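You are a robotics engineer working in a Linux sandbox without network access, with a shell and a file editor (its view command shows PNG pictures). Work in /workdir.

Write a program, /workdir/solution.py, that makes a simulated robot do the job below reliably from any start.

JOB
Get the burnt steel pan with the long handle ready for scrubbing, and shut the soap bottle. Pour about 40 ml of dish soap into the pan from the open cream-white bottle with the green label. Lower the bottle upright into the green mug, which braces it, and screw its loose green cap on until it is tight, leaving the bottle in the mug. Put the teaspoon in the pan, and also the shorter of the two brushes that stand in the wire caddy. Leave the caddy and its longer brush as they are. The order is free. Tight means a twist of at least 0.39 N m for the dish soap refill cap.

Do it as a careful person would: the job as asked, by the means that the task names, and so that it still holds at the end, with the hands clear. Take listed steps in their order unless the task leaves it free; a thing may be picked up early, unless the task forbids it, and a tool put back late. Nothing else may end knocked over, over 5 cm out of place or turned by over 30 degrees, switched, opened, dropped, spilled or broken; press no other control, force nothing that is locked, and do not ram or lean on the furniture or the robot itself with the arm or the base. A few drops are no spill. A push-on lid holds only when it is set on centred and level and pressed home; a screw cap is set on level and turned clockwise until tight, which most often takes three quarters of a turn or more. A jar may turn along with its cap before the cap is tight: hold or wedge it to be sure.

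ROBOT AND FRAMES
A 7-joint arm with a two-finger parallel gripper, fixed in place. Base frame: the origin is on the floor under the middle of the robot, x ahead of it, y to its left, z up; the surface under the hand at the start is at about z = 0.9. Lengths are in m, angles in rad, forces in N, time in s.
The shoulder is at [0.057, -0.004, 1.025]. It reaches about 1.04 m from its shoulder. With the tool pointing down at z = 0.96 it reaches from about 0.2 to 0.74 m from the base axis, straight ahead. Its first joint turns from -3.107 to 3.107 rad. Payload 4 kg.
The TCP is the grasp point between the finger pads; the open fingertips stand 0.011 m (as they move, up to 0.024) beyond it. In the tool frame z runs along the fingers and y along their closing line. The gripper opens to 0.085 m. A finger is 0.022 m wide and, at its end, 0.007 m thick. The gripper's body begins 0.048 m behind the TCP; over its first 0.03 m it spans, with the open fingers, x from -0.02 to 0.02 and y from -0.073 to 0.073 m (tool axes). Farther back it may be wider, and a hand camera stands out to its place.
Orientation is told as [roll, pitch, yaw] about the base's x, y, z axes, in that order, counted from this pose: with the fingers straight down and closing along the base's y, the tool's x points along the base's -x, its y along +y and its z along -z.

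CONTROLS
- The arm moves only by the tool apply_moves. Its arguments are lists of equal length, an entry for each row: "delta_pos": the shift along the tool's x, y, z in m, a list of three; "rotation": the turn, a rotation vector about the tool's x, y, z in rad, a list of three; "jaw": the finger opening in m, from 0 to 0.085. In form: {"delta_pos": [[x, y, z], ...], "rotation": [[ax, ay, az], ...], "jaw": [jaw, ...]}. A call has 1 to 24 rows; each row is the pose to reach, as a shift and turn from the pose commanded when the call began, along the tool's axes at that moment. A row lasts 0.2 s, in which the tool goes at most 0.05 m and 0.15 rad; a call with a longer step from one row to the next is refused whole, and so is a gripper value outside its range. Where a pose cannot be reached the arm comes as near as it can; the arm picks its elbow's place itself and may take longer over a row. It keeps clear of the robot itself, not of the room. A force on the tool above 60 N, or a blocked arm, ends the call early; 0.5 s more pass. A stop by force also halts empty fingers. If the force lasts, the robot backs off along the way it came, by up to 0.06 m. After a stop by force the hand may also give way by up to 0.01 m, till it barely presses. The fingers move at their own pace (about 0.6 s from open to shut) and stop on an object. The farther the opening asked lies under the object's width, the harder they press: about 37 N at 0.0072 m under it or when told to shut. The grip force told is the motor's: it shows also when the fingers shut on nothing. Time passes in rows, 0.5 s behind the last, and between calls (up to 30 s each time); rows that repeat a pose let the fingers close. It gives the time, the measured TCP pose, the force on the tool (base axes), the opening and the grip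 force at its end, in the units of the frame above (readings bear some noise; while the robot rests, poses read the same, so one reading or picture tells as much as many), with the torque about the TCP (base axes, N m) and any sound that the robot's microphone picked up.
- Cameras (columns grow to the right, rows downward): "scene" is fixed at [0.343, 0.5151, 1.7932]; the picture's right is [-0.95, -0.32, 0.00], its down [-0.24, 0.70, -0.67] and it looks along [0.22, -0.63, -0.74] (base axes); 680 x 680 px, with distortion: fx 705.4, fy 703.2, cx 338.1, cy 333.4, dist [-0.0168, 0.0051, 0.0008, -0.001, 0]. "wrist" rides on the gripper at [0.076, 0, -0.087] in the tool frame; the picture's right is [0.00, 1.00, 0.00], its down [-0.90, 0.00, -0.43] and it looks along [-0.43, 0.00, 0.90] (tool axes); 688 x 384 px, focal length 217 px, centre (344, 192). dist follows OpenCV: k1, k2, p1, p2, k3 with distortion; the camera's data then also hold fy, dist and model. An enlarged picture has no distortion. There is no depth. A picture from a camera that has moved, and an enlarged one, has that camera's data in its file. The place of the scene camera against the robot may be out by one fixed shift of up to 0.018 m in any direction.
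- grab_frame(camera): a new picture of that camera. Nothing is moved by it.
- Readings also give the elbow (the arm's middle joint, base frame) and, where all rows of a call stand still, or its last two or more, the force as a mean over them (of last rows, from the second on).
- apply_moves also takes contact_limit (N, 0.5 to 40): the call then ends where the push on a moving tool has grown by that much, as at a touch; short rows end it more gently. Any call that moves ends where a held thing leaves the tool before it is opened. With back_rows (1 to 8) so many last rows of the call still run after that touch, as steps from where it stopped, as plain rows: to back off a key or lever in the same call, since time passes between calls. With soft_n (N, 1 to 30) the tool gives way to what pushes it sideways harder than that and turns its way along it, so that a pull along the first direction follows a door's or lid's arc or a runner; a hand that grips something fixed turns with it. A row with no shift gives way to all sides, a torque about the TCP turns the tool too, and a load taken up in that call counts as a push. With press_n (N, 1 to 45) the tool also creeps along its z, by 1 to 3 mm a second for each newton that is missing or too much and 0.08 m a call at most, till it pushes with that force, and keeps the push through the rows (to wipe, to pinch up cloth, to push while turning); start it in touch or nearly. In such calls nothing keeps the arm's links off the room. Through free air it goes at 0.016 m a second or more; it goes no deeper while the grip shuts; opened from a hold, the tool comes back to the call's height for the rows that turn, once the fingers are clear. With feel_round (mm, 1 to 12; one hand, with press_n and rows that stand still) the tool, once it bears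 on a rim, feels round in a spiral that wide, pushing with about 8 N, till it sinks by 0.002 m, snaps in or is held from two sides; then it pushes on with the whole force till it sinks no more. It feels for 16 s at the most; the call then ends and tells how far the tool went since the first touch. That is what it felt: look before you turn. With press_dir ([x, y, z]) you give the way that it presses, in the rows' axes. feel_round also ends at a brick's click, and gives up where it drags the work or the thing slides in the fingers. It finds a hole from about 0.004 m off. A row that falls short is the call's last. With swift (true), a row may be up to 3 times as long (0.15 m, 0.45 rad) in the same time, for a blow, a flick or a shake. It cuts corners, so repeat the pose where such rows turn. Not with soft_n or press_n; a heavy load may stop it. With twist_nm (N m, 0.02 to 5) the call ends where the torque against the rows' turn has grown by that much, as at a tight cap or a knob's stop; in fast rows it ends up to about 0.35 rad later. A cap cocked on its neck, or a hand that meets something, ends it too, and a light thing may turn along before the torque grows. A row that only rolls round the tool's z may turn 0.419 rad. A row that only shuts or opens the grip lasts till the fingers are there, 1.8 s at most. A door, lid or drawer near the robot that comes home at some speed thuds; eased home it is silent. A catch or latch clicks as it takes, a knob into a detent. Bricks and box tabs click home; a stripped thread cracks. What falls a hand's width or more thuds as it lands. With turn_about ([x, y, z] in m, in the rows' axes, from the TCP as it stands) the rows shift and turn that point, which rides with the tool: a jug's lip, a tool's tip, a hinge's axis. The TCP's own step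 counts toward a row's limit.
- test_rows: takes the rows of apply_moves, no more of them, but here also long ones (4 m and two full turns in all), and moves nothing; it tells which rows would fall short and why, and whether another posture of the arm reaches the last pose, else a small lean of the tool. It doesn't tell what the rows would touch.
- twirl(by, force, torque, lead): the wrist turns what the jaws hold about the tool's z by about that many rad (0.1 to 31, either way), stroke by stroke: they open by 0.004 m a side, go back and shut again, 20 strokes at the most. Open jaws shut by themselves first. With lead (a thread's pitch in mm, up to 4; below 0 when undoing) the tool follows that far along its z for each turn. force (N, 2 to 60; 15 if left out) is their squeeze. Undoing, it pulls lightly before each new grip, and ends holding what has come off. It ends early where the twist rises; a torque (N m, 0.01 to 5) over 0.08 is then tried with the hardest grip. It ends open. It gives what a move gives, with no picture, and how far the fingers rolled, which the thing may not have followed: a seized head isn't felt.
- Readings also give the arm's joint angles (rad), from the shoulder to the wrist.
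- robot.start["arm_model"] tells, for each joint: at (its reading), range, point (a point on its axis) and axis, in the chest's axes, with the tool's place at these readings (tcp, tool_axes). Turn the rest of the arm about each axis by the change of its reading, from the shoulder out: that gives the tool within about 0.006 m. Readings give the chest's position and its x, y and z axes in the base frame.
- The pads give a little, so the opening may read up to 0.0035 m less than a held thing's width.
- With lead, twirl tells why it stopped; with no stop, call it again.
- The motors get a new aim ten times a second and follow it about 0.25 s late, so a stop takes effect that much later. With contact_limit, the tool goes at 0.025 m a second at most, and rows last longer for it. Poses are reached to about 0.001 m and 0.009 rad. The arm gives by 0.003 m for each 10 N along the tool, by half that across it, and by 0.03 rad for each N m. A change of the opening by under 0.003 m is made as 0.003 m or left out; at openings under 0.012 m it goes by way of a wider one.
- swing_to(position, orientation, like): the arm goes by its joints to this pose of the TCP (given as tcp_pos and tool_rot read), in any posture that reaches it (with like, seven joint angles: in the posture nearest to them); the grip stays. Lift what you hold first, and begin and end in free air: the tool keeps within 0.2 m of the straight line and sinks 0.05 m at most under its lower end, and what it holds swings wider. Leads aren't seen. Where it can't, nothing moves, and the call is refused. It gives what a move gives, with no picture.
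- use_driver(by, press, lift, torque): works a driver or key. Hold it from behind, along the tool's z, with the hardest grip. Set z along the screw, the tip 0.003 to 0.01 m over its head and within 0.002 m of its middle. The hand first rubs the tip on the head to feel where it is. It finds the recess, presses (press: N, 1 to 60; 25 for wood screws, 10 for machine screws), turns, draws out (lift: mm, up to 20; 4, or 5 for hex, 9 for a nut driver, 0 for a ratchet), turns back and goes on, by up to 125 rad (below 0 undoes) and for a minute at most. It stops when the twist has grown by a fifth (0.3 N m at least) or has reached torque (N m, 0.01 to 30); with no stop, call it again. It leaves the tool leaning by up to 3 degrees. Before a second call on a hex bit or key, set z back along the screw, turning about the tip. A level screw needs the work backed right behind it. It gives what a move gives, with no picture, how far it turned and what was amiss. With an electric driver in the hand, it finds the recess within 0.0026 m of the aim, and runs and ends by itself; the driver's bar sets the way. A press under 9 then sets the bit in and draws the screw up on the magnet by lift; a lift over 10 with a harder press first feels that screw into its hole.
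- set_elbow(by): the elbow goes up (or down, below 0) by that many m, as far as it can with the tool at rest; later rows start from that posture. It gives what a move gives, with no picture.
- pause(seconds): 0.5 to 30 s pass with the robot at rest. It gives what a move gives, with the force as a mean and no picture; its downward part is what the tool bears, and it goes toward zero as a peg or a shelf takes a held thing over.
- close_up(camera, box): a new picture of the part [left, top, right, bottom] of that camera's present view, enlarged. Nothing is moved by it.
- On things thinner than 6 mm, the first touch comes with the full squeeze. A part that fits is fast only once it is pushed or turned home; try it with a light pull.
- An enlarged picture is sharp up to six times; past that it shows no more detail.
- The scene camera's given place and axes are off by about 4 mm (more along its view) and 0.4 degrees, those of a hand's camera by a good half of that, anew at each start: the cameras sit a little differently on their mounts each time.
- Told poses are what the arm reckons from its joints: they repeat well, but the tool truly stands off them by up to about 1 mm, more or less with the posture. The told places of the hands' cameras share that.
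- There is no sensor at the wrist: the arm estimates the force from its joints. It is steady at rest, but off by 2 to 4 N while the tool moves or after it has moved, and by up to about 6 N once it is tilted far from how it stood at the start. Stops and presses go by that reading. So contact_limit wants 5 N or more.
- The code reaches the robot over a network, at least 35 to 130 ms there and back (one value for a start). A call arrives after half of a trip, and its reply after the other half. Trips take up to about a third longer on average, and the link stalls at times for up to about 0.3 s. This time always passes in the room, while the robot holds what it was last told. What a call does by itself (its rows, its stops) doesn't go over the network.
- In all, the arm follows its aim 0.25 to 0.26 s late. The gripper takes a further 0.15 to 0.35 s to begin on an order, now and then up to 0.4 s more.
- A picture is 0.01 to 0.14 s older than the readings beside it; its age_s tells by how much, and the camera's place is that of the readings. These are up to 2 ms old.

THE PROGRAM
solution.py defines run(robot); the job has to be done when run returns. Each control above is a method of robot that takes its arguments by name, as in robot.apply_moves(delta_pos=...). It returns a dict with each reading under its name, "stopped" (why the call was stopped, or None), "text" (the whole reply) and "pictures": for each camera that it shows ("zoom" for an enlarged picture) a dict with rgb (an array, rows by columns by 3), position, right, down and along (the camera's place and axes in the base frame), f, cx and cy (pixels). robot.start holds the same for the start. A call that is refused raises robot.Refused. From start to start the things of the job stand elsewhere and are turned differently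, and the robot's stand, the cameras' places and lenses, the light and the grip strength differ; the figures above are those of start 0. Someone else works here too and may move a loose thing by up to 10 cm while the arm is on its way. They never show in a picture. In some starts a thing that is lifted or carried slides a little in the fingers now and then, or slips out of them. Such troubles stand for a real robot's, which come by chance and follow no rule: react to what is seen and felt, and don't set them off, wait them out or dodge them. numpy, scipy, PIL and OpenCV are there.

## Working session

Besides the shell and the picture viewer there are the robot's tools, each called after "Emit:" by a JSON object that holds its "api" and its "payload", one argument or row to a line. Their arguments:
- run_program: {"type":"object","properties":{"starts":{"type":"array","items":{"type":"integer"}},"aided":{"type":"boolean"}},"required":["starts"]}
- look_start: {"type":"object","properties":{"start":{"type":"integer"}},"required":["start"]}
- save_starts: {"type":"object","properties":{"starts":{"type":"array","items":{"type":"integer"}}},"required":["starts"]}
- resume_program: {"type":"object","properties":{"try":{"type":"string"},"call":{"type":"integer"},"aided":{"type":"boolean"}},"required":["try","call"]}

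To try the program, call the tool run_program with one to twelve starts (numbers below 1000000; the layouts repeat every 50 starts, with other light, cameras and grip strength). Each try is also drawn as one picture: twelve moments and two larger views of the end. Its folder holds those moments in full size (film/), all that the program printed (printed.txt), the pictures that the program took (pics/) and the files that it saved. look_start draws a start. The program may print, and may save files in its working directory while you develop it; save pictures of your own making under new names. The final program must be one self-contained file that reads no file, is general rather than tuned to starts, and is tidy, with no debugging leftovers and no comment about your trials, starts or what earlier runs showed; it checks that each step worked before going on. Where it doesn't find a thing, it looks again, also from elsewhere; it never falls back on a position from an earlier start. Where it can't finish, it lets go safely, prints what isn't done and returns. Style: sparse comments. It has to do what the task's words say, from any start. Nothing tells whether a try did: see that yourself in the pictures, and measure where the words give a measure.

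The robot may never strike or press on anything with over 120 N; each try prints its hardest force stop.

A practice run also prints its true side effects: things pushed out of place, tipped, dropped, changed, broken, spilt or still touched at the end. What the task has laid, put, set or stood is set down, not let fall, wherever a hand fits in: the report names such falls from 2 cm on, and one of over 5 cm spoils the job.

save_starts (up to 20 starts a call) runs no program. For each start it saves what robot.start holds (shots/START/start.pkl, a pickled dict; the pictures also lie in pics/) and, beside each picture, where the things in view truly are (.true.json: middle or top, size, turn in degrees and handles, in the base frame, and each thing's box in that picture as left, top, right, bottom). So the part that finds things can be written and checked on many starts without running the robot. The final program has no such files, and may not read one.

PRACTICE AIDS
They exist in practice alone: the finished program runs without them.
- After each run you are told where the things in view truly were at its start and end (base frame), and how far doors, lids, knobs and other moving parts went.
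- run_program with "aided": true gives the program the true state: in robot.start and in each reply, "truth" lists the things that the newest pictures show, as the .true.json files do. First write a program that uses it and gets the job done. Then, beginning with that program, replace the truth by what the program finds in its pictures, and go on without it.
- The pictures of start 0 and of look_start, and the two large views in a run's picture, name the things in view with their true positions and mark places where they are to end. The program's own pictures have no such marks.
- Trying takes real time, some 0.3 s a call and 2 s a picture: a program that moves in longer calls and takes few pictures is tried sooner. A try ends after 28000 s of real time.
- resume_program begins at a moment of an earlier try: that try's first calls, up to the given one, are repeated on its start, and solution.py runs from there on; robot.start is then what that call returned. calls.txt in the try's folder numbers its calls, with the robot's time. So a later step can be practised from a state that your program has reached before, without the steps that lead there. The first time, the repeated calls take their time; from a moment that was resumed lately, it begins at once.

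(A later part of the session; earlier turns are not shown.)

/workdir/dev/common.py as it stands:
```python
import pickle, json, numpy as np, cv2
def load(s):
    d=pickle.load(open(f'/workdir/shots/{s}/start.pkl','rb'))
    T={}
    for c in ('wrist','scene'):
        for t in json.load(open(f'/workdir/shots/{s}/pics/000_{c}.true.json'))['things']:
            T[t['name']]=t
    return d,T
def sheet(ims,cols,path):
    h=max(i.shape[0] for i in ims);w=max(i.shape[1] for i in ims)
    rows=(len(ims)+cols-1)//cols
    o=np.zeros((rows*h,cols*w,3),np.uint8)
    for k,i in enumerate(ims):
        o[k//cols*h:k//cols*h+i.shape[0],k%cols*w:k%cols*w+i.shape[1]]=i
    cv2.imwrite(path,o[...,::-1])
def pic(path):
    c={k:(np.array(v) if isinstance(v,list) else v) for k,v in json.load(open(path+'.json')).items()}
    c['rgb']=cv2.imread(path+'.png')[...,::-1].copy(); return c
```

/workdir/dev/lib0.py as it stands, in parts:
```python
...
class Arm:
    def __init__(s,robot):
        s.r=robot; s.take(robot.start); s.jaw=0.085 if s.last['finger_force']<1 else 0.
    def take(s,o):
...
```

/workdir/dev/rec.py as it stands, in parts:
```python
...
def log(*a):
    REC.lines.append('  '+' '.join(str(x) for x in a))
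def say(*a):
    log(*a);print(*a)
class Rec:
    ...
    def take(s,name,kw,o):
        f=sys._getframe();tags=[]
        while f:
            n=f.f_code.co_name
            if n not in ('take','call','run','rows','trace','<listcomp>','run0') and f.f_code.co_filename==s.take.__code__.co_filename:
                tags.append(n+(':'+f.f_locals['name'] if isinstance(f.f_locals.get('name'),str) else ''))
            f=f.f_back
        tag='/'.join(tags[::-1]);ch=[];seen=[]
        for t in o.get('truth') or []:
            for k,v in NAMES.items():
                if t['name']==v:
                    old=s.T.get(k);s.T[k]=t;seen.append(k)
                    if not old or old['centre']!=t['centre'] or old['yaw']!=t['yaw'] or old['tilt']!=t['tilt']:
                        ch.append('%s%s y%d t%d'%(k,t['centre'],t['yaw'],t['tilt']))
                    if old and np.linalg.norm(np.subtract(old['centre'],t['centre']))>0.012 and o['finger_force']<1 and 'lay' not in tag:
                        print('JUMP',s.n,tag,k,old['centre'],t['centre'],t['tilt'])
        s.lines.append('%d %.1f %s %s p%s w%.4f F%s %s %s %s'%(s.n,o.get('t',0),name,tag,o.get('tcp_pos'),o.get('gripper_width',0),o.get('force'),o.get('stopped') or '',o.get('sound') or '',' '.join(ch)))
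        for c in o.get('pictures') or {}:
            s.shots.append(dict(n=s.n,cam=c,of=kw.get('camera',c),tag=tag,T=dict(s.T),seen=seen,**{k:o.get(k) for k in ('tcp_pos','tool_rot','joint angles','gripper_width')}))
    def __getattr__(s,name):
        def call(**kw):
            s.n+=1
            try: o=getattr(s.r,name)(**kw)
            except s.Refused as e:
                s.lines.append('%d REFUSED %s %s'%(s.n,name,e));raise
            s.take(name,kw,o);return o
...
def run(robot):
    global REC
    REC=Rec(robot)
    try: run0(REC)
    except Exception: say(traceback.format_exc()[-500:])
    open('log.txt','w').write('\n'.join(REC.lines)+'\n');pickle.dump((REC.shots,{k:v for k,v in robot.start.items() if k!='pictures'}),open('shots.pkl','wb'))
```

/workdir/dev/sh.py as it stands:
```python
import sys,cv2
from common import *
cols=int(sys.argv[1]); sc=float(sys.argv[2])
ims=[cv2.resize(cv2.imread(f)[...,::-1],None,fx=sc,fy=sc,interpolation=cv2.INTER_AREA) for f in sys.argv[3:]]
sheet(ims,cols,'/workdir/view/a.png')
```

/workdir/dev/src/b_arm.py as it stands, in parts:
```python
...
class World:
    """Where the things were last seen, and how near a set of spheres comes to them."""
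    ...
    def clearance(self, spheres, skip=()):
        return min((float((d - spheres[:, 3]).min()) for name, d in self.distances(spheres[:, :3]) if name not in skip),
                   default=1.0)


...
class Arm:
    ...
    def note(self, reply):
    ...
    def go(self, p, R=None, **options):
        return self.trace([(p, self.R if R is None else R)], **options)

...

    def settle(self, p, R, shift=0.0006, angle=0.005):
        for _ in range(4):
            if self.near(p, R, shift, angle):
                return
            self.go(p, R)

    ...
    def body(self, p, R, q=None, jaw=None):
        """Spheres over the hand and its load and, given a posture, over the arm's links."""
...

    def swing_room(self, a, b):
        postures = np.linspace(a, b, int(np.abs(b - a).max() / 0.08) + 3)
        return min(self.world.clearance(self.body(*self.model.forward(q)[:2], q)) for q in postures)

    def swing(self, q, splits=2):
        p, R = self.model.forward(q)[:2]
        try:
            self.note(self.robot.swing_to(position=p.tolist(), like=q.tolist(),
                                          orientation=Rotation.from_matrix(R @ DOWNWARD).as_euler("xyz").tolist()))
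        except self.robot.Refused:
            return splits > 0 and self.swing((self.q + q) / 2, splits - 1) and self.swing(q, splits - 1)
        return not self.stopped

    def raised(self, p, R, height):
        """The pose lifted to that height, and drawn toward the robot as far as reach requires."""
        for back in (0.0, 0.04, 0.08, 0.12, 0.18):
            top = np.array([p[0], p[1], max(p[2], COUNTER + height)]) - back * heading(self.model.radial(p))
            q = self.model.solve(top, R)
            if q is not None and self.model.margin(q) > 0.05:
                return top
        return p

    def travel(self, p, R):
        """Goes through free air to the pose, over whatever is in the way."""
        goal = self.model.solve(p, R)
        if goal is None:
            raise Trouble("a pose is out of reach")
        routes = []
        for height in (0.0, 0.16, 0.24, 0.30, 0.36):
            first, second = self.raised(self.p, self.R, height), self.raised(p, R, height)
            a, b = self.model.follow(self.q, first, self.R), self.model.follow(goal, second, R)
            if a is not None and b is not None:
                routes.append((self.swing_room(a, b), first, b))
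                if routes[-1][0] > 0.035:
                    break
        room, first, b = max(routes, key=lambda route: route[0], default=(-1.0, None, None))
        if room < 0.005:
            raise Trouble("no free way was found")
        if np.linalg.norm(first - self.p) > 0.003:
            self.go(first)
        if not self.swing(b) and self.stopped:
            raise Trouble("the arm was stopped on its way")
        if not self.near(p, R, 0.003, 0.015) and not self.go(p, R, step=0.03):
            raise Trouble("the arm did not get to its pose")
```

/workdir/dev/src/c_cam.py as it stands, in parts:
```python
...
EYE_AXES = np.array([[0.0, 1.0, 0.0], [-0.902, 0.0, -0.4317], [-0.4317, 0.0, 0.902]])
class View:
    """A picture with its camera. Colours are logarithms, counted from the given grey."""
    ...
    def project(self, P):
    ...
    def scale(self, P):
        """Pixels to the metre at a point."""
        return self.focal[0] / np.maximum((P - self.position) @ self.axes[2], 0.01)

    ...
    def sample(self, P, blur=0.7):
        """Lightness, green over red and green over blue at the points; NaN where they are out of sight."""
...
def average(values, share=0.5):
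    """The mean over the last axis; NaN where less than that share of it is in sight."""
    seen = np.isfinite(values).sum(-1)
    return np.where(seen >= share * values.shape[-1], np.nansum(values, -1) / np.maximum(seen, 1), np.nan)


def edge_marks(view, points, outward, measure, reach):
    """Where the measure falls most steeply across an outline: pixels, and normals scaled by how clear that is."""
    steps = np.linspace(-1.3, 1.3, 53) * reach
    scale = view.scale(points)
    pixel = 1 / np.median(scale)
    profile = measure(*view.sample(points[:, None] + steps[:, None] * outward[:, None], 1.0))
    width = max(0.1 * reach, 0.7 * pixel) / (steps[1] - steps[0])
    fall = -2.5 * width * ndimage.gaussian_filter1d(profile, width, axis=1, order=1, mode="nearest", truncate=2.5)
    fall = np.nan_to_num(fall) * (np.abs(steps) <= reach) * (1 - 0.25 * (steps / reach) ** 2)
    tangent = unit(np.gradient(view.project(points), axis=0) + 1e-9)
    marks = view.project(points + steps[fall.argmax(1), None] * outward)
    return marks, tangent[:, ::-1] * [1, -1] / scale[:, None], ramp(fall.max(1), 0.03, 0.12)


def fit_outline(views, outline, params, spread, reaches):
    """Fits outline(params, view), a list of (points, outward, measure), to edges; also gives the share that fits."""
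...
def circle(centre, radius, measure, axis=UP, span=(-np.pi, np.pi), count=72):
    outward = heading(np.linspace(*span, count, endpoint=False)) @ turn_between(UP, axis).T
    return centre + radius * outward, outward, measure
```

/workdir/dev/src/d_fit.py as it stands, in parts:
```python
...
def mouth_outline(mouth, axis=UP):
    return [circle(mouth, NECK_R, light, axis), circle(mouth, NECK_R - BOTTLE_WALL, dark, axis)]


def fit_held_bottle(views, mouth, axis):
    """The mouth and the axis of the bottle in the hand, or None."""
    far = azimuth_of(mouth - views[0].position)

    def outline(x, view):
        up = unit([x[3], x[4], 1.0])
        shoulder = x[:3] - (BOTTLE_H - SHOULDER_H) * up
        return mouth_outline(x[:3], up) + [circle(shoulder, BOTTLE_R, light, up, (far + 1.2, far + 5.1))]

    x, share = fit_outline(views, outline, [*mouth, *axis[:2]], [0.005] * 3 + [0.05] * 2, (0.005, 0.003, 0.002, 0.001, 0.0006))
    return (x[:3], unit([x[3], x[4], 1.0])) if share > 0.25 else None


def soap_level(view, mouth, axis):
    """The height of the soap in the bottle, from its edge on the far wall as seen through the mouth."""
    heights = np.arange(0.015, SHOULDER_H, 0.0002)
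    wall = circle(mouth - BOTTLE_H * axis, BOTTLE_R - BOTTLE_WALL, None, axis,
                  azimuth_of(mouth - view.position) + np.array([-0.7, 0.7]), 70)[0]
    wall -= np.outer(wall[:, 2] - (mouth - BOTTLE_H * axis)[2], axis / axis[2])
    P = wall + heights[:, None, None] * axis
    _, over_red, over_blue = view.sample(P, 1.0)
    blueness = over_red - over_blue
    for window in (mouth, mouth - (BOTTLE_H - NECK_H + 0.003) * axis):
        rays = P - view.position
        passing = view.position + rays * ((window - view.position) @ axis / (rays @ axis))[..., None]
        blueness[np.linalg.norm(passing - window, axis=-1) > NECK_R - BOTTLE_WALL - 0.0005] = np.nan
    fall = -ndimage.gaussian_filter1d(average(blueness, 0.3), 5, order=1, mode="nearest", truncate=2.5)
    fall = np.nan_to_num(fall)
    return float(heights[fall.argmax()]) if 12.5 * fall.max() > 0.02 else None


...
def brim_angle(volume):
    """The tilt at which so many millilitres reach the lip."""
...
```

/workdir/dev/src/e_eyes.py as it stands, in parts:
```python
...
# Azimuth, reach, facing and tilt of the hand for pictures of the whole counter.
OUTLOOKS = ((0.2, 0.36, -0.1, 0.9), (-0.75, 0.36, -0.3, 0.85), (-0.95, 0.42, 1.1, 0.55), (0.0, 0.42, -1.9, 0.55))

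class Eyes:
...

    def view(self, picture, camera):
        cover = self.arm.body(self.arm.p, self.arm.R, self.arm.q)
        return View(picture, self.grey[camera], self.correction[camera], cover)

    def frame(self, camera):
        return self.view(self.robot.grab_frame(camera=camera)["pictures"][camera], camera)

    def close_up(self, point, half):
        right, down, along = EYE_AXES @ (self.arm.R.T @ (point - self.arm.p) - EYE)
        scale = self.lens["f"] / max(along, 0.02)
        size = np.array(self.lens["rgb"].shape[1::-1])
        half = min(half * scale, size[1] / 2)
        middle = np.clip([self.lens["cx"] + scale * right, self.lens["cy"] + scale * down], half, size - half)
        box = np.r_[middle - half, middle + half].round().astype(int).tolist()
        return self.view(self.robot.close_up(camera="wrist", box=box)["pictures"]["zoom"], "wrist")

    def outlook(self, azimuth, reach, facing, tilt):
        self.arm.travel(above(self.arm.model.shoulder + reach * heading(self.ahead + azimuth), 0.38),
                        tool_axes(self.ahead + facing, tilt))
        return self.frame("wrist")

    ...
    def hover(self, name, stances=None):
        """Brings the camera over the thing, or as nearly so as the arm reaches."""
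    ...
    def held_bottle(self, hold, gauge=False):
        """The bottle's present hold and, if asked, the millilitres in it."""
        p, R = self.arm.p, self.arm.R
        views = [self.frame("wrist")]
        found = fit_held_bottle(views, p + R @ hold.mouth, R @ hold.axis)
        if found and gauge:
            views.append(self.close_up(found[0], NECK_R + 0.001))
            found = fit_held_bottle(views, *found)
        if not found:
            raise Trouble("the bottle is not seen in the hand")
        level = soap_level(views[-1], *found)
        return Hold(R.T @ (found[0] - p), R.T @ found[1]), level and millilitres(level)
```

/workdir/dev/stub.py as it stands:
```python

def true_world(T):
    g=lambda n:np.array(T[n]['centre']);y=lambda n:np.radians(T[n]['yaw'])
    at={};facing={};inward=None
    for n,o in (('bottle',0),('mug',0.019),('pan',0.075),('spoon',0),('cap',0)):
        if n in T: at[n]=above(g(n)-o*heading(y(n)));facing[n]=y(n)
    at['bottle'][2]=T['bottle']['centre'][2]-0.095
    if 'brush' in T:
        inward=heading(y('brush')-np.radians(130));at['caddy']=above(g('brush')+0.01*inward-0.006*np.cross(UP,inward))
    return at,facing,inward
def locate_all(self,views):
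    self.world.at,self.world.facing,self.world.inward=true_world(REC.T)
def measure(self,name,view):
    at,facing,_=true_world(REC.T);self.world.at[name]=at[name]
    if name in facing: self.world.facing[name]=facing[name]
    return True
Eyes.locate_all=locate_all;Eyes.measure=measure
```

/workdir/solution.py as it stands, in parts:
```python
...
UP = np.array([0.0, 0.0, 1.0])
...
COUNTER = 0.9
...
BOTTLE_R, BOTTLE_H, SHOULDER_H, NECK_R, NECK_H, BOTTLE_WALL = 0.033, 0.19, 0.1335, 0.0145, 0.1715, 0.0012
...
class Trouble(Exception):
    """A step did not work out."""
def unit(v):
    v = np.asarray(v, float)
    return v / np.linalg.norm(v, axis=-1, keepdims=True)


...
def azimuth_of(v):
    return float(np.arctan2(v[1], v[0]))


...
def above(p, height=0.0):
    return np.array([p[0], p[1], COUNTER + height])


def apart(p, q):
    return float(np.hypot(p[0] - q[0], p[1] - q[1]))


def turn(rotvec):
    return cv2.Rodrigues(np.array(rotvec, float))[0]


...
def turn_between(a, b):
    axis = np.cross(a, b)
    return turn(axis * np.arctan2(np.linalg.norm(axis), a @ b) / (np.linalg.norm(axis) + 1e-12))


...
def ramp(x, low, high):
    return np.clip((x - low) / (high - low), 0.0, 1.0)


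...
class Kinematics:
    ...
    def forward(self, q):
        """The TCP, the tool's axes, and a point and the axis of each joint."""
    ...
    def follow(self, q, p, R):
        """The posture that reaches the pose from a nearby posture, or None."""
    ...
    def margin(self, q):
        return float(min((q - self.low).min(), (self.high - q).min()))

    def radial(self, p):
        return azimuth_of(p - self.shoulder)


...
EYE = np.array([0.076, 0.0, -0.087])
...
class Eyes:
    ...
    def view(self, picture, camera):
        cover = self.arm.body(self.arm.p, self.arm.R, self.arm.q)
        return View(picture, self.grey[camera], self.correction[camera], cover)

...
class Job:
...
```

View /workdir/view/a.png

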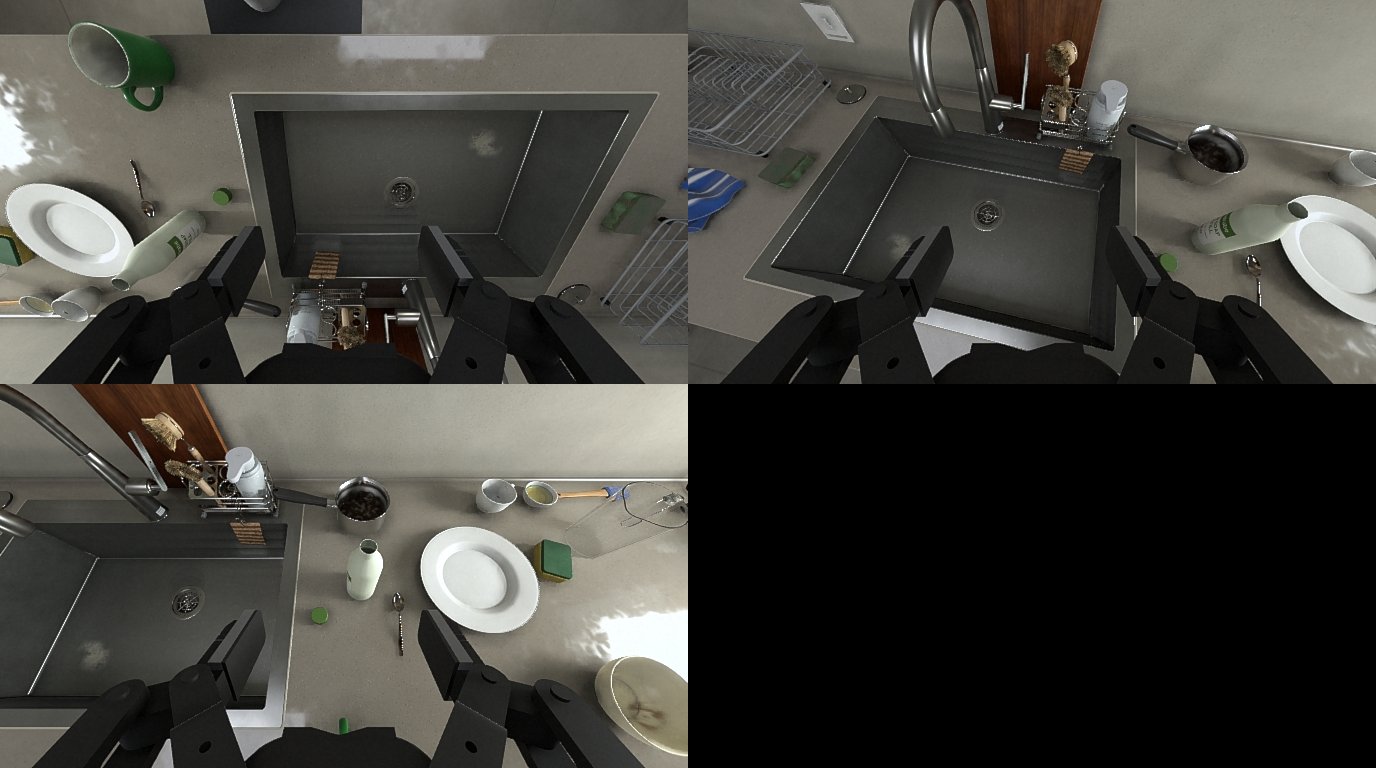

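```bash
cd /workdir/dev; python3 - <<'E'
s=open('src/b_arm.py').read()
a=s.index("    def swing_room(");b=s.index("    def swing(")
s=s[:a]+'''    def stations(self, a, b, splits=2):
        """Postures to swing through from a to b, so that the hand does not sag on its way."""
        middle = (a + b) / 2
        ends = [self.model.forward(q)[0][2] for q in (a, b)]
        lowest = min(self.model.forward(q)[0][2] for q in np.linspace(a, b, 7))
        p, R = self.model.forward(middle)[:2]
        if splits == 0 or lowest > min(ends) - 0.03:
            return [b]
        middle = self.model.follow(middle, np.r_[p[:2], np.mean(ends)], R)
        return [b] if middle is None else self.stations(a, middle, splits - 1) + self.stations(middle, b, splits - 1)

    def swing_room(self, stations):
        postures = [q for a, b in zip(stations, stations[1:]) for q in np.linspace(a, b, int(np.abs(b - a).max() / 0.08) + 3)]
        return min(self.world.clearance(self.body(*self.model.forward(q)[:2], q)) for q in postures)

'''+s[b:]
s=s.replace('''                routes.append((self.swing_room(a, b), first, b))
''','''                stations = self.stations(a, b)
                routes.append((self.swing_room([a] + stations), first, stations))
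''')
s=s.replace("room, first, b = max(routes","room, first, stations = max(routes")
s=s.replace('''        if not self.swing(b) and self.stopped:
            raise Trouble("the arm was stopped on its way")
''','''        for q in stations:
            if not self.swing(q) and (self.stopped or not self.go(*self.model.forward(q)[:2])):
                raise Trouble("the arm was stopped on its way")
''')
s=s.replace('''        for back in (0.0, 0.04, 0.08, 0.12, 0.18):
''','''        for back in (0.0, 0.04, 0.08, 0.12, 0.18) if p[2] < COUNTER + height else ():
''').replace("top = np.array([p[0], p[1], max(p[2], COUNTER + height)]) - back","top = above(p, height) - back")
open('src/b_arm.py','w').write(s)
s=open('src/e_eyes.py').read()
s=s.replace("((0.2, 0.36, -0.1, 0.9), (-0.75, 0.36, -0.3, 0.85), (-0.95, 0.42, 1.1, 0.55), (0.0, 0.42, -1.9, 0.55))","((-0.2, 0.25, -0.3, 0.55), (0.2, 0.36, -0.1, 0.85), (-0.75, 0.36, -0.3, 0.85), (-1.1, 0.25, -1.0, 0.55))")
open('src/e_eyes.py','w').write(s)
s=open('rec.py').read()
s=s.replace("o['finger_force']<1","s.last['finger_force']<1").replace("        f=sys._getframe()","        if 'tcp_pos' in o: s.last=o\n        f=sys._getframe()").replace("**{k:o.get(k) for k","**{k:s.last.get(k) for k")
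open('rec.py','w').write(s)
E
cat > fake.py <<'E'
import sys,time
from common import *
exec(''.join(open(f).read() for f in sorted(__import__('glob').glob('src/[a-g]_*.py'))))
from tplan import setup as _s
for s in eval(sys.argv[1]):
    W0,a0=_s(s);Rb=a0.robot;J=Job(Rb);a=J.arm;W=J.world;W.at,W.facing,W.inward=W0.at,W0.facing,W0.inward
    def swing(q,splits=2): a.q=q;a.p,a.R=a.model.forward(q)[:2];return True
    def rows(poses,**k):
        for p,R in poses:
            q=a.model.follow(a.q,p,R)
            if q is None: print('short');return
            swing(q)
    a.swing=swing;a.rows=rows;o=[]
    J.eyes.ahead=a.model.radial(W.at['pan'])+0.4;J.eyes.frame=lambda c:None
    for ol in OUTLOOKS: J.eyes.outlook(*ol)
    for st in ((1.57, 0.1, 0), (0, 0.7, 0), (-1.57, 0.1, 0)): J.eyes.hover('mug',[st]);o.append('%.2f'%a.model.margin(a.q))
    for n in ('pan','bottle','cap','spoon'):
        J.eyes.hover(n);o.append('%s t%.1f d%.2f m%.2f'%(n,np.arccos(-a.R[2,2]),apart(a.p+a.R@EYE,W.at[n]),a.model.margin(a.q)))
    print(s,*o)
E
python3 fake.py 1,10,19,25,32,33,35,38,49; cat src/[a-g]_*.py rec.py stub.py > ../solution.py
```

```text
1 0.44 0.25 0.44 pan t0.3 d0.00 m0.42 bottle t0.3 d0.00 m0.77 cap t0.3 d0.00 m0.83 spoon t0.3 d0.00 m0.83
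10 0.32 0.64 0.32 pan t0.3 d0.00 m0.42 bottle t0.3 d0.00 m0.73 cap t0.3 d0.00 m0.82 spoon t0.3 d0.00 m0.84
19 0.45 0.39 0.45 pan t0.5 d0.00 m0.49 bottle t0.3 d0.00 m0.41 cap t0.3 d0.00 m0.81 spoon t0.3 d0.00 m0.83
25 0.45 0.37 0.45 pan t0.5 d0.08 m0.81 bottle t0.3 d0.00 m0.63 cap t0.3 d0.00 m0.86 spoon t0.3 d0.00 m0.81
32 0.34 0.61 0.34 pan t0.5 d0.08 m0.79 bottle t0.3 d0.00 m0.67 cap t0.3 d0.00 m0.85 spoon t0.3 d0.00 m0.69
33 0.38 0.54 0.38 pan t0.5 d0.00 m0.60 bottle t0.3 d0.00 m0.78 cap t0.3 d0.00 m0.81 spoon t0.3 d0.00 m0.67
35 0.41 0.50 0.41 pan t0.5 d0.00 m0.42 bottle t0.3 d0.00 m0.66 cap t0.3 d0.00 m0.84 spoon t0.3 d0.00 m0.67
38 0.36 0.57 0.36 pan t0.5 d0.08 m0.84 bottle t0.3 d0.00 m0.70 cap t0.3 d0.00 m0.86 spoon t0.3 d0.00 m0.77
49 0.44 0.25 0.45 pan t0.5 d0.00 m0.73 bottle t0.3 d0.00 m0.77 cap t0.3 d0.00 m0.86 spoon t0.3 d0.00 m0.83
```

Emit:
{"api": "run_program", "payload": {
  "starts": [1],
  "aided": true
}}

```text
start 1: the program ran to its end; ended at 70 s after 42 calls; force stops 0; side effects: refill is still touched; picture: runs/019_start1/film.png
truly, at the start (base frame, m): dish soap refill bottle middle [0.551, -0.194, 0.995], turned 156.0 degrees; burnt milk pan middle [0.763, -0.125, 0.949], turned 90.0 degrees; used mug middle [0.237, -0.161, 0.947], turned 8.0 degrees; used teaspoon middle [0.465, -0.278, 0.907], turned -2.0 degrees; coconut fibre pot brush middle [0.763, 0.185, 1.004], turned 130.0 degrees; tap spout middle [0.673, 0.368, 1.193], turned to 0.0 degrees (shut 0.0, open 55.0)
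truly, at the end (base frame, m): dish soap refill bottle middle [0.552, -0.195, 1.118], turned 155.0 degrees; burnt milk pan middle [0.763, -0.125, 0.949], turned 90.0 degrees; used mug middle [0.237, -0.161, 0.947], turned 8.0 degrees; used teaspoon middle [0.465, -0.278, 0.907], turned -2.0 degrees; coconut fibre pot brush middle [0.763, 0.185, 1.004], turned 130.0 degrees; dish soap refill cap middle [0.48, -0.1, 0.909], turned -90.0 degrees; greasy dinner plate middle [0.575, -0.47, 0.912], turned -90.0 degrees; soap pump middle [0.791, 0.076, 1.051], slid to -0.0 (shut 0.0, open 0.011); pump collar middle [0.798, 0.076, 0.985], turned -91.0 degrees; soap dispenser middle [0.798, 0.076, 0.98], turned -91.0 degrees; clip jaw middle [0.723, 0.116, 0.924], turned to -0.0 degrees (shut -20.0, open 24.0); cutlery unit drawer middle [0.448, -0.38, 0.777], slid to 0.0 (shut 0.0, open 0.565); wire hanging clip middle [0.747, 0.117, 0.935], turned -90.0 degrees
truly, parts that move: tap spout turns from 0 (shut) to 55 (open) degrees: 0 at the start, 0 to 0 on the way, 0 at the end; soap pump slides from 0 (shut) to 11 (open) mm: -0 at the start, -0 to -0 on the way, -0 at the end; clip jaw turns from -20 (shut) to 24 (open) degrees: -0 at the start, -0 to -0 on the way, -0 at the end; cutlery unit drawer slides from 0 (shut) to 565 (open) mm: 0 at the start, 0 to 0 on the way, 0 at the end
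 run
    step()
    ~~~~^^
  File "solution.py", line 856, in pour
    full = left = self.regard_bottle(gauge=True)
                  ~~~~~~~~~~~~~~~~~~^^^^^^^^^^^^
  File "solution.py", line 819, in regard_bottle
    self.hold, volume = self.eyes.held_bottle(self.hold, gauge)
                        ~~~~~~~~~~~~~~~~~~~~~^^^^^^^^^^^^^^^^^^
  File "solution.py", line 653, in held_bottle
    raise Trouble("the bottle is not seen in the hand")
<run_path>.Trouble: the bottle is not seen in the hand
```

```bash
cd /workdir/dev; cut -c1-200 ../runs/019_start1/log.txt | sed -n 2,44p; python3 sh.py 3 0.7 $(ls ../runs/019_start1/pics/*.png | grep -v scene | tail -n +2)
```

```text
1 8.9 swing_to survey/outlook/travel/swing p[0.3081, 0.0271, 1.2795] w0.0852 F[-0.4, 0.8, -0.4]   cap[0.48, -0.1, 0.909] y-90 t0
2 0.0 grab_frame survey/outlook/frame pNone w0.0000 FNone   
3 11.6 swing_to survey/outlook/travel/swing p[0.3745, 0.1753, 1.2798] w0.0852 F[-0.9, 0.6, 0.3]   
4 0.0 grab_frame survey/outlook/frame pNone w0.0000 FNone   
5 15.2 swing_to survey/outlook/travel/swing p[0.3857, 0.0097, 1.28] w0.0852 F[-0.3, 1.3, -0.7]   
6 REFUSED swing_to it found no way there; nothing moved
7 17.4 swing_to survey/outlook/travel/swing/swing p[0.3913, -0.0587, 1.2645] w0.0852 F[-1.6, 2.1, 0.1]   
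8 REFUSED swing_to it found no way there; nothing moved
9 REFUSED swing_to it found no way there; nothing moved
10 18.9 apply_moves survey/outlook/travel/go p[0.3847, -0.1545, 1.2799] w0.0852 F[-1.9, 1.7, 0.8]   
11 0.0 grab_frame survey/outlook/frame pNone w0.0000 FNone   
12 REFUSED swing_to it found no way there; nothing moved
13 REFUSED swing_to it found no way there; nothing moved
14 REFUSED swing_to it found no way there; nothing moved
15 22.1 apply_moves survey/outlook/travel/go p[0.2347, -0.1768, 1.2802] w0.0852 F[1.2, 0.0, 0.4]   
16 0.0 grab_frame survey/outlook/frame pNone w0.0000 FNone   
17 0.0 grab_frame survey/frame pNone w0.0000 FNone   
18 29.1 swing_to calibrate/hover:mug/travel/swing p[0.1697, -0.21, 1.13] w0.0852 F[0.6, -0.2, -0.8]   
19 0.0 close_up calibrate/glance:mug/close_up pNone w0.0000 FNone   
20 REFUSED swing_to it found no way there; nothing moved
21 REFUSED swing_to it found no way there; nothing moved
22 REFUSED swing_to it found no way there; nothing moved
23 33.2 apply_moves calibrate/hover:mug/travel/go p[0.2167, -0.1625, 1.1084] w0.0852 F[0.5, -0.2, -1.6]   
24 0.0 close_up calibrate/glance:mug/close_up pNone w0.0000 FNone   
25 42.1 swing_to calibrate/hover:mug/travel/swing p[0.225, -0.0967, 1.1297] w0.0852 F[0.9, -1.6, 0.4]   
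26 0.0 close_up calibrate/glance:mug/close_up pNone w0.0000 FNone   
27 46.8 swing_to pour/find:pan/hover:pan/travel/swing p[0.7183, -0.1872, 1.133] w0.0852 F[-2.5, -1.1, 0.2]   wire[0.805, 0.133, 0.958] y-90 t1 long[0.81, 0.19, 1.03] y146 t6
28 0.0 close_up pour/find:pan/check:pan/glance:pan/close_up pNone w0.0000 FNone   
29 50.2 swing_to pour/take_bottle/find:bottle/hover:bottle/travel/swing p[0.5074, -0.1773, 1.1446] w0.0852 F[0.4, 0.1, 0.2]   
30 0.0 close_up pour/take_bottle/find:bottle/check:bottle/glance:bottle/close_up pNone w0.0000 FNone   
31 56.6 swing_to pour/take_bottle/travel/swing p[0.4779, -0.2271, 1.1403] w0.0852 F[-1.0, 2.2, -1.1]   
32 58.0 apply_moves pour/take_bottle/travel/go p[0.4791, -0.2269, 1.0374] w0.0852 F[-1.7, 1.3, 0.8]   
33 0.0 close_up pour/take_bottle/check:bottle/glance:bottle/close_up pNone w0.0000 FNone   
34 62.1 apply_moves pour/take_bottle/feel/go p[0.5512, -0.1934, 1.0181] w0.0852 F[-2.4, 0.7, 0.1]   
35 63.0 apply_moves pour/take_bottle/settle/go p[0.5498, -0.1946, 1.0179] w0.0852 F[-2.1, 1.4, 1.1]   
36 63.8 apply_moves pour/take_bottle/settle/go p[0.5518, -0.1943, 1.0185] w0.0852 F[-1.9, 1.9, -0.7]   
37 64.6 apply_moves pour/take_bottle/settle/go p[0.551, -0.1935, 1.0175] w0.0852 F[-2.3, 1.1, 0.3]   
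38 65.4 apply_moves pour/take_bottle/settle/go p[0.5502, -0.1942, 1.0187] w0.0852 F[-0.6, 1.0, 0.5]   
39 67.3 apply_moves pour/take_bottle/grip p[0.5502, -0.1942, 1.0189] w0.0648 F[-1.3, 0.9, 2.5]   
40 0.0 grab_frame pour/take_bottle/regard_bottle/held_bottle/frame pNone w0.0000 FNone   
41 70.0 apply_moves pour/take_bottle/go p[0.5507, -0.1948, 1.1419] w0.0643 F[-2.2, 1.9, -4.6]   bottle[0.552, -0.195, 1.118] y156 t0
42 0.0 grab_frame pour/regard_bottle/held_bottle/frame pNone w0.0000 FNone   bottle[0.552, -0.195, 1.118] y155 t0
   run
```

View /workdir/view/a.png

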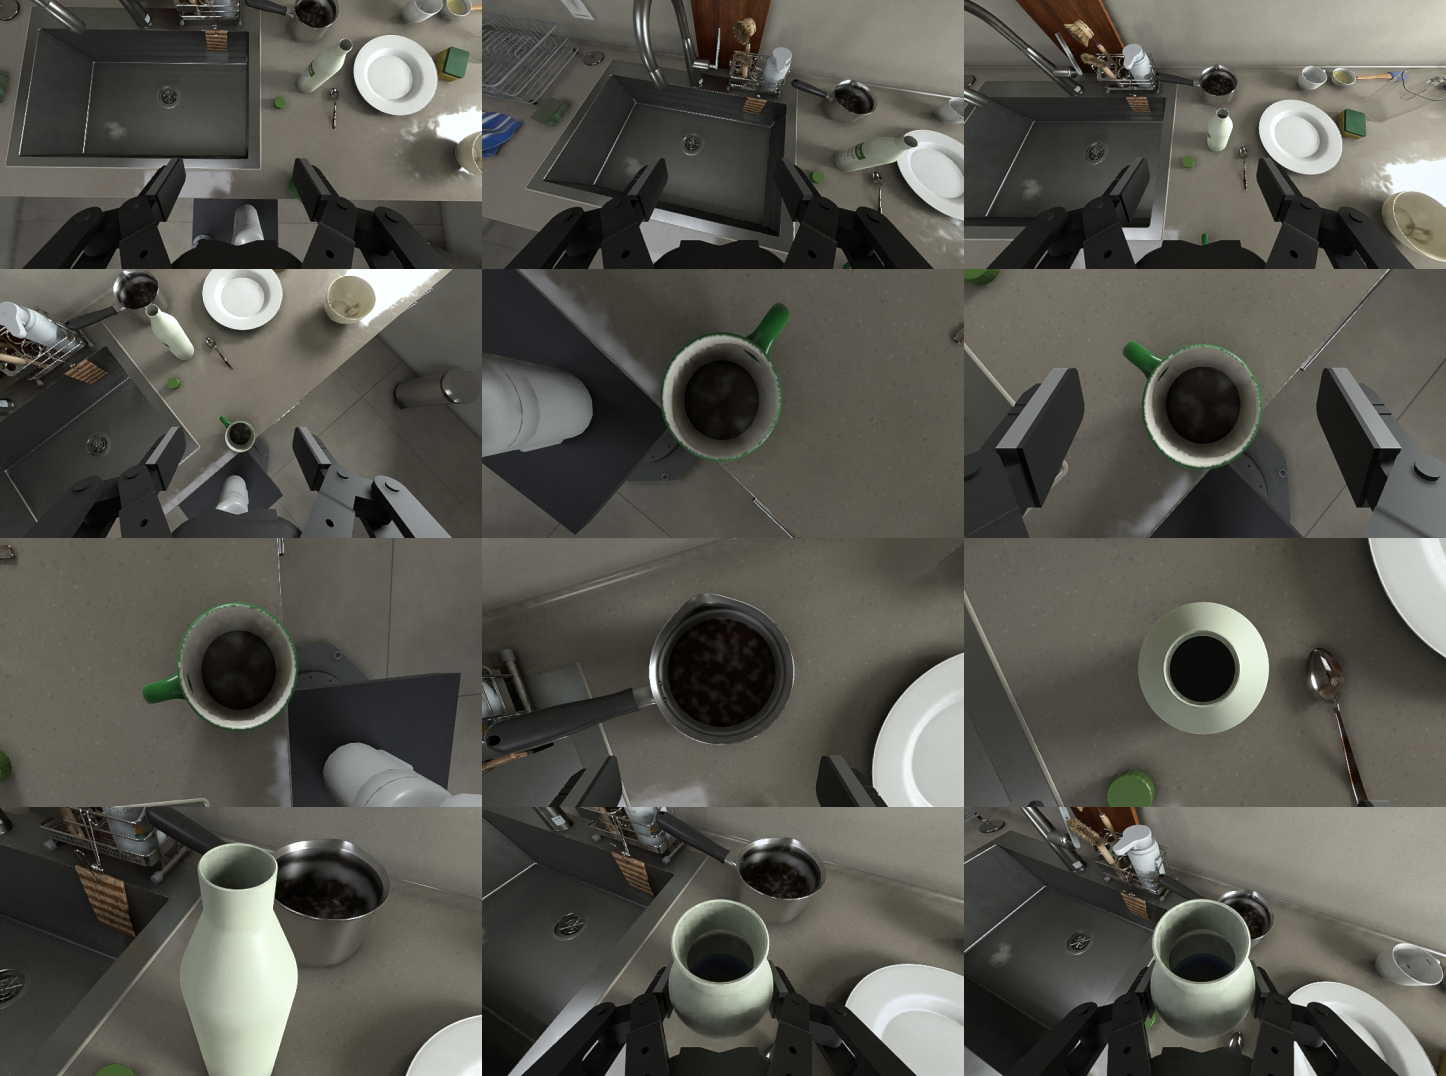

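```bash
cd /workdir/dev; python3 - <<'E'
s=open('src/d_fit.py').read()
a=s.index("def fit_held_bottle(");b=s.index("def soap_level")
s=s[:a]+'''def mouth_score(view, places, axis=UP):
    """How much a thin light ring like the bottle's mouth stands out round each place."""
    middle = NECK_R - BOTTLE_WALL / 2
    inner, rim, outer = (view.sample(places[:, None] + circle(0, middle + gap, None, axis, count=32)[0],
                                     0.0003 * view.scale(places.mean(0)))[0] for gap in (-0.0016, 0, 0.0016))
    return average(0.6 * np.tanh((rim - inner) / 0.15) + 0.4 * np.tanh((rim - outer) / 0.15), 0.6)


def fit_held_bottle(views, mouth, axis, grip):
    """The mouth and the axis of the bottle in the hand, or None."""
    sight = turn_between(UP, unit(mouth - views[0].position))
    mouth, score = peak(lambda places: mouth_score(views[0], places, axis),
                        mouth + lattice([0.014, 0.014, 0.012], [0.0007, 0.0007, 0.0015]) @ sight.T)
    if score < 0.4:
        return None
    far = azimuth_of(grip - views[0].position)

    def outline(x, view):
        up = unit([x[3], x[4], 1.0])
        points, outward, _ = circle(x[:3] - (BOTTLE_H - SHOULDER_H) * up, BOTTLE_R, None, up, (far + 1.2, far + 5.1))
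        return mouth_outline(x[:3], up) + [(points, 3 * outward, light)]

    x = fit_outline(views, outline, [*mouth, *unit(mouth - grip)[:2]], [0.002] * 3 + [0.1] * 2, (0.0012, 0.0008, 0.0005))[0]
    return x[:3], unit([x[3], x[4], 1.0])


'''+s[b:]
open('src/d_fit.py','w').write(s)
s=open('src/c_cam.py').read()
s=s.replace('''def edge_marks(''','''def lattice(halves, steps):
    axes = [np.arange(-round(half / step), round(half / step) + 1) * step for half, step in zip(halves, steps)]
    return np.stack(np.meshgrid(*axes, indexing="ij"), -1).reshape(-1, len(axes))


def patch(centre, half, step):
    return centre + lattice([half, half, 0], [step] * 3)


def peak(score, places):
    scores = np.nan_to_num(score(places), nan=-1.0)
    return places[scores.argmax()], float(scores.max())


def edge_marks(''')
s=s.replace("ramp(fall.max(1), 0.03, 0.12)","ramp(fall.max(1), 0.02, 0.08)")
open('src/c_cam.py','w').write(s)
E
cat > data.py <<'E'
import glob,sys,time
from common import *
exec(''.join(open(f).read() for f in sorted(glob.glob('/workdir/dev/src/[a-g]_*.py'))))
exec(open('/workdir/dev/stub.py').read().split('def locate_all')[0])
class Shot: pass
def shots(run,match=''):
    run=glob.glob('/workdir/runs/'+run)[0] if not run.startswith('/') else run
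    S,start=pickle.load(open(run+'/shots.pkl','rb'))
    class Rb: pass
    Rb.start=start;W=World();a=Arm(Rb,W)
    for s in S:
        if not __import__('re').search(match,s['tag']): continue
        o=Shot();o.__dict__.update(s);o.run=run.split('/')[-1]
        a.note(dict(start,**{k:s[k] for k in ('tcp_pos','tool_rot','joint angles','gripper_width')}))
        o.p,o.R,o.q,o.arm=a.p,a.R,a.q,a;o.cover=a.body(a.p,a.R,a.q)
        o.pic=pic('%s/pics/%03d_%s'%(run,s['n'],s['cam']));o.at,o.facing,o.inward=true_world(s['T'])
        yield o
def draw(v,pts,im=None,col=(255,0,0),r=0):
    im=(255*(v.rgb/255.)**0.7).astype(np.uint8) if im is None else im
    for u in v.project(np.reshape(pts,(-1,3))): cv2.circle(im,tuple(np.round(np.clip(u,-99,2000)).astype(int).tolist()),r,col,-1 if r<3 else 1)
    return im
def runs(pat): return sorted(d for p in pat.split(',') for d in glob.glob('/workdir/runs/'+p+'*') if glob.glob(d+'/shots.pkl'))
E
python3 - <<'E'
from data import *
L=[(o.pic,o.p,o.R) for o in shots('019*','held_bottle')]
for f in ('006_start4/pics/020_wrist','008_start4/pics/029_wrist','008_start4/pics/103_wrist'):
    c=pic('../runs/'+f);v=View(c);R=v.axes.T@EYE_AXES;L.append((c,v.position-R@EYE,R))
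for c,p,R in L:
    v=View(c,np.array([90,86,78.]));t=time.time()
    m,ax=fit_held_bottle([v],p+0.072*UP,UP,p);Z=turn(azimuth_of(R[:,2])*UP)
    print(((m-p)@Z).round(4),(ax@Z).round(4),mouth_score(v,m[None]),soap_level(v,m,ax),time.time()-t)
print([round(np.degrees(brim_angle(v)),1) for v in (150,200,250,294,350,400)])
E
sed -i 's/def settle(self, p, R, shift=0.0006, angle=0.005)/def settle(self, p, R, shift=0.001, angle=0.008)/' src/b_arm.py
cat src/[a-g]_*.py rec.py stub.py > ../solution.py
```

```text
Traceback (most recent call last):
  File "<stdin>", line 2, in <module>
  File "/workdir/dev/data.py", line 16, in shots
    o.pic=pic('%s/pics/%03d_%s'%(run,s['n'],s['cam']));o.at,o.facing,o.inward=true_world(s['T'])
          ~~~^^^^^^^^^^^^^^^^^^^^^^^^^^^^^^^^^^^^^^^^^
  File "/workdir/dev/common.py", line 17, in pic
    c={k:(np.array(v) if isinstance(v,list) else v) for k,v in json.load(open(path+'.json')).items()}
                                                                         ~~~~^^^^^^^^^^^^^^
FileNotFoundError: [Errno 2] No such file or directory: '/workdir/runs/019_start1/pics/040_wrist.json'
```

```bash
cd /workdir/dev; ls ../runs/019_start1/pics | grep png | tr '\n' ' '; sed -n 4,12p ../runs/019_start1/calls.txt | cut -c1-150; tail -3 ../runs/019_start1/calls.txt | cut -c1-150
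```

```text
000_scene.png 000_wrist.png 003_wrist.png 005_wrist.png 013_wrist.png 019_wrist.png 020_scene.png 023_zoom.png 028_zoom.png 031_zoom.png 033_zoom.png 036_zoom.png 040_zoom.png 049_wrist.png 051_wrist.png 4 11.7 s grab_frame
5 15.2 s swing_to
6 17.4 s swing_to
7 18.9 s apply_moves
8 19.0 s grab_frame
9 22.1 s apply_moves
10 22.2 s grab_frame
11 22.4 s grab_frame
12 29.1 s swing_to
31 67.4 s grab_frame
32 70.0 s apply_moves
33 70.2 s grab_frame
```

```bash
cd /workdir/dev; python3 - <<'E'
s=open('data.py').read()
s=s.replace("    for s in S:\n","    F=sorted(glob.glob(run+'/pics/*.png'));assert len(F)==len(S),(len(F),len(S))\n    for s,f in zip(S,F):\n        assert s['cam'] in f\n").replace("pic('%s/pics/%03d_%s'%(run,s['n'],s['cam']))","pic(f[:-4]);o.file=f")
open('data.py','w').write(s)
s=open('rec.py').read()
s=s.replace("name,e));raise","name,e));s.n-=1;raise").replace("say(traceback.format_exc()[-500:])","log(traceback.format_exc());print(traceback.format_exc()[-200:])")
open('rec.py','w').write(s)
s=open('src/e_eyes.py').read()
s=s.replace("R @ hold.axis)\n","R @ hold.axis, p)\n").replace("fit_held_bottle(views, *found)","fit_held_bottle(views, *found, p)")
open('src/e_eyes.py','w').write(s)
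E
python3 - <<'E'
from data import *
L=[(o.pic,o.p,o.R) for o in shots('019*','held_bottle')]
for f in ('006_start4/pics/020_wrist','008_start4/pics/029_wrist','008_start4/pics/103_wrist'):
    c=pic('../runs/'+f);v=View(c);R=v.axes.T@EYE_AXES;L.append((c,v.position-R@EYE,R))
for c,p,R in L:
    v=View(c,np.array([90,86,78.]));t=time.time()
    m,ax=fit_held_bottle([v],p+0.072*UP,UP,p);Z=turn(azimuth_of(R[:,2])*UP)
    print(((m-p)@Z).round(4),(ax@Z).round(4),mouth_score(v,m[None]),soap_level(v,m,ax),time.time()-t)
print([round(np.degrees(brim_angle(v)),1) for v in (150,200,250,294,350,400)])
E
cat src/[a-g]_*.py rec.py stub.py > ../solution.py
```

```text
[0.0007 0.0009 0.0738] [-0.0104 -0.0011  0.9999] [0.82581627] 0.0924000000000002 0.3278055191040039
[0.001  0.0013 0.074 ] [-0.0023  0.0027  1.    ] [0.8046118] 0.09360000000000021 0.2739686965942383
[-0.0001  0.0002  0.0726] [ 0.0042 -0.0087  1.    ] [0.87712622] 0.09460000000000021 0.26731181144714355
[-0.      0.0006  0.0726] [ 0.0047 -0.0024  1.    ] [0.81025136] 0.09500000000000021 0.27466583251953125
[-0.0003  0.0004  0.0726] [ 1.0e-04 -5.5e-03  1.0e+00] [0.79967141] 0.08480000000000018 0.2797718048095703
[np.float64(87.9), np.float64(85.2), np.float64(82.5), np.float64(80.2), np.float64(76.9), np.float64(72.7)]
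```

Emit:
{"api": "run_program", "payload": {
  "starts": [1,17],
  "aided": true
}}

```text
start 1: the program ran to its end; ended at 67 s after 39 calls; force stops 0; side effects: refill is still touched; picture: runs/020_start1/film.png
truly, at the start (base frame, m): dish soap refill bottle middle [0.551, -0.194, 0.995], turned 156.0 degrees; burnt milk pan middle [0.763, -0.125, 0.949], turned 90.0 degrees; used mug middle [0.237, -0.161, 0.947], turned 8.0 degrees; used teaspoon middle [0.465, -0.278, 0.907], turned -2.0 degrees; coconut fibre pot brush middle [0.763, 0.185, 1.004], turned 130.0 degrees; tap spout middle [0.673, 0.368, 1.193], turned to 0.0 degrees (shut 0.0, open 55.0)
truly, at the end (base frame, m): dish soap refill bottle middle [0.552, -0.195, 1.12], turned 156.0 degrees; burnt milk pan middle [0.763, -0.125, 0.949], turned 90.0 degrees; used mug middle [0.237, -0.161, 0.947], turned 8.0 degrees; used teaspoon middle [0.465, -0.278, 0.907], turned -2.0 degrees; coconut fibre pot brush middle [0.763, 0.185, 1.004], turned 130.0 degrees; dish soap refill cap middle [0.48, -0.1, 0.909], turned -90.0 degrees; greasy dinner plate middle [0.575, -0.47, 0.912], turned -90.0 degrees; soap pump middle [0.791, 0.076, 1.051], slid to -0.0 (shut 0.0, open 0.011); pump collar middle [0.798, 0.076, 0.985], turned -91.0 degrees; soap dispenser middle [0.798, 0.076, 0.98], turned -91.0 degrees; clip jaw middle [0.723, 0.116, 0.924], turned to -0.0 degrees (shut -20.0, open 24.0); cutlery unit drawer middle [0.448, -0.38, 0.777], slid to 0.0 (shut 0.0, open 0.565); wire hanging clip middle [0.747, 0.117, 0.935], turned -90.0 degrees
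truly, parts that move: tap spout turns from 0 (shut) to 55 (open) degrees: 0 at the start, 0 to 0 on the way, 0 at the end; soap pump slides from 0 (shut) to 11 (open) mm: -0 at the start, -0 to -0 on the way, -0 at the end; clip jaw turns from -20 (shut) to 24 (open) degrees: -0 at the start, -0 to -0 on the way, -0 at the end; cutlery unit drawer slides from 0 (shut) to 565 (open) mm: 0 at the start, 0 to 0 on the way, 0 at the end
  ~~~~~~~~~~~~~~~~~~~~~^^^^^^^^^^^^^^^^^^
  File "solution.py", line 680, in held_bottle
    raise Trouble("the bottle is not seen in the hand")
<run_path>.Trouble: the bottle is not seen in the hand

start 17: the program ran to its end; ended at 63 s after 36 calls; force stops 0; side effects: refill is still touched; picture: runs/020_start17/film.png
truly, at the start (base frame, m): dish soap refill bottle middle [0.631, -0.135, 0.995], turned -22.0 degrees; burnt milk pan middle [0.809, -0.237, 0.949], turned -83.0 degrees; used mug middle [0.378, -0.086, 0.947], turned 166.0 degrees; used teaspoon middle [0.548, -0.263, 0.907], turned -22.0 degrees; coconut fibre pot brush middle [0.763, 0.185, 1.004], turned 130.0 degrees; dish soap refill cap middle [0.48, -0.1, 0.909], turned -90.0 degrees
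truly, at the end (base frame, m): dish soap refill bottle middle [0.632, -0.135, 1.116], turned -20.0 degrees; burnt milk pan middle [0.809, -0.237, 0.949], turned -83.0 degrees; used mug middle [0.378, -0.086, 0.947], turned 166.0 degrees; used teaspoon middle [0.548, -0.263, 0.907], turned -22.0 degrees; coconut fibre pot brush middle [0.763, 0.185, 1.004], turned 130.0 degrees; dish soap refill cap middle [0.48, -0.1, 0.909], turned -90.0 degrees; soap pump middle [0.791, 0.076, 1.051], slid to -0.0 (shut 0.0, open 0.011); pump collar middle [0.798, 0.076, 0.985], turned -91.0 degrees; soap dispenser middle [0.798, 0.076, 0.98], turned -91.0 degrees; clip jaw middle [0.723, 0.116, 0.924], turned to -0.0 degrees (shut -20.0, open 24.0); wire hanging clip middle [0.747, 0.117, 0.935], turned -90.0 degrees; wooden dish brush middle [0.81, 0.19, 1.03], turned 146.0 degrees; wire sink caddy middle [0.805, 0.133, 0.958], turned -90.0 degrees; striped knitted scrubber middle [0.729, 0.12, 0.86], its own corners [[0.726, 0.163, 0.813], [0.727, 0.087, 0.805], [0.735, 0.076, 0.906], [0.728, 0.151, 0.915]], 15% lying open; greasy dinner plate middle [0.575, -0.47, 0.912], turned -90.0 degrees
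truly, parts that move: cutlery unit drawer slides from 0 (shut) to 565 (open) mm: 0 at the start, 0 to 0 on the way, 0 at the end; clip jaw turns from -20 (shut) to 24 (open) degrees: -0 at the start, -0 to -0 on the way, -0 at the end; soap pump slides from 0 (shut) to 11 (open) mm: -0 at the start, -0 to -0 on the way, -0 at the end
  ~~~~~~~~~~~~~~~~~~~~~^^^^^^^^^^^^^^^^^^
  File "solution.py", line 680, in held_bottle
    raise Trouble("the bottle is not seen in the hand")
<run_path>.Trouble: the bottle is not seen in the hand
```

```bash
cd /workdir/dev; python3 - <<'E'
s=open('src/e_eyes.py').read()
s=s.replace('''    def view(self, picture, camera):
        cover = self.arm.body(self.arm.p, self.arm.R, self.arm.q)
''','''    def view(self, picture, camera, masked=True):
        cover = self.arm.body(self.arm.p, self.arm.R, self.arm.q) if masked else None
''').replace('''def frame(self, camera):''','''def frame(self, camera, masked=True):''').replace('''["pictures"][camera], camera)''','''["pictures"][camera], camera, masked)''')
s=s.replace("def close_up(self, point, half):","def close_up(self, point, half, masked=True):").replace('''["zoom"], "wrist")''','''["zoom"], "wrist", masked)''')
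s=s.replace('''views = [self.frame("wrist")]''','''views = [self.close_up(p + R @ hold.mouth - 0.02 * UP, 0.034, masked=False)]''').replace("NECK_R + 0.001))","NECK_R + 0.001, masked=False))")
open('src/e_eyes.py','w').write(s)
E
cat src/[a-g]_*.py rec.py stub.py > ../solution.py
```

```text
(no output)
```

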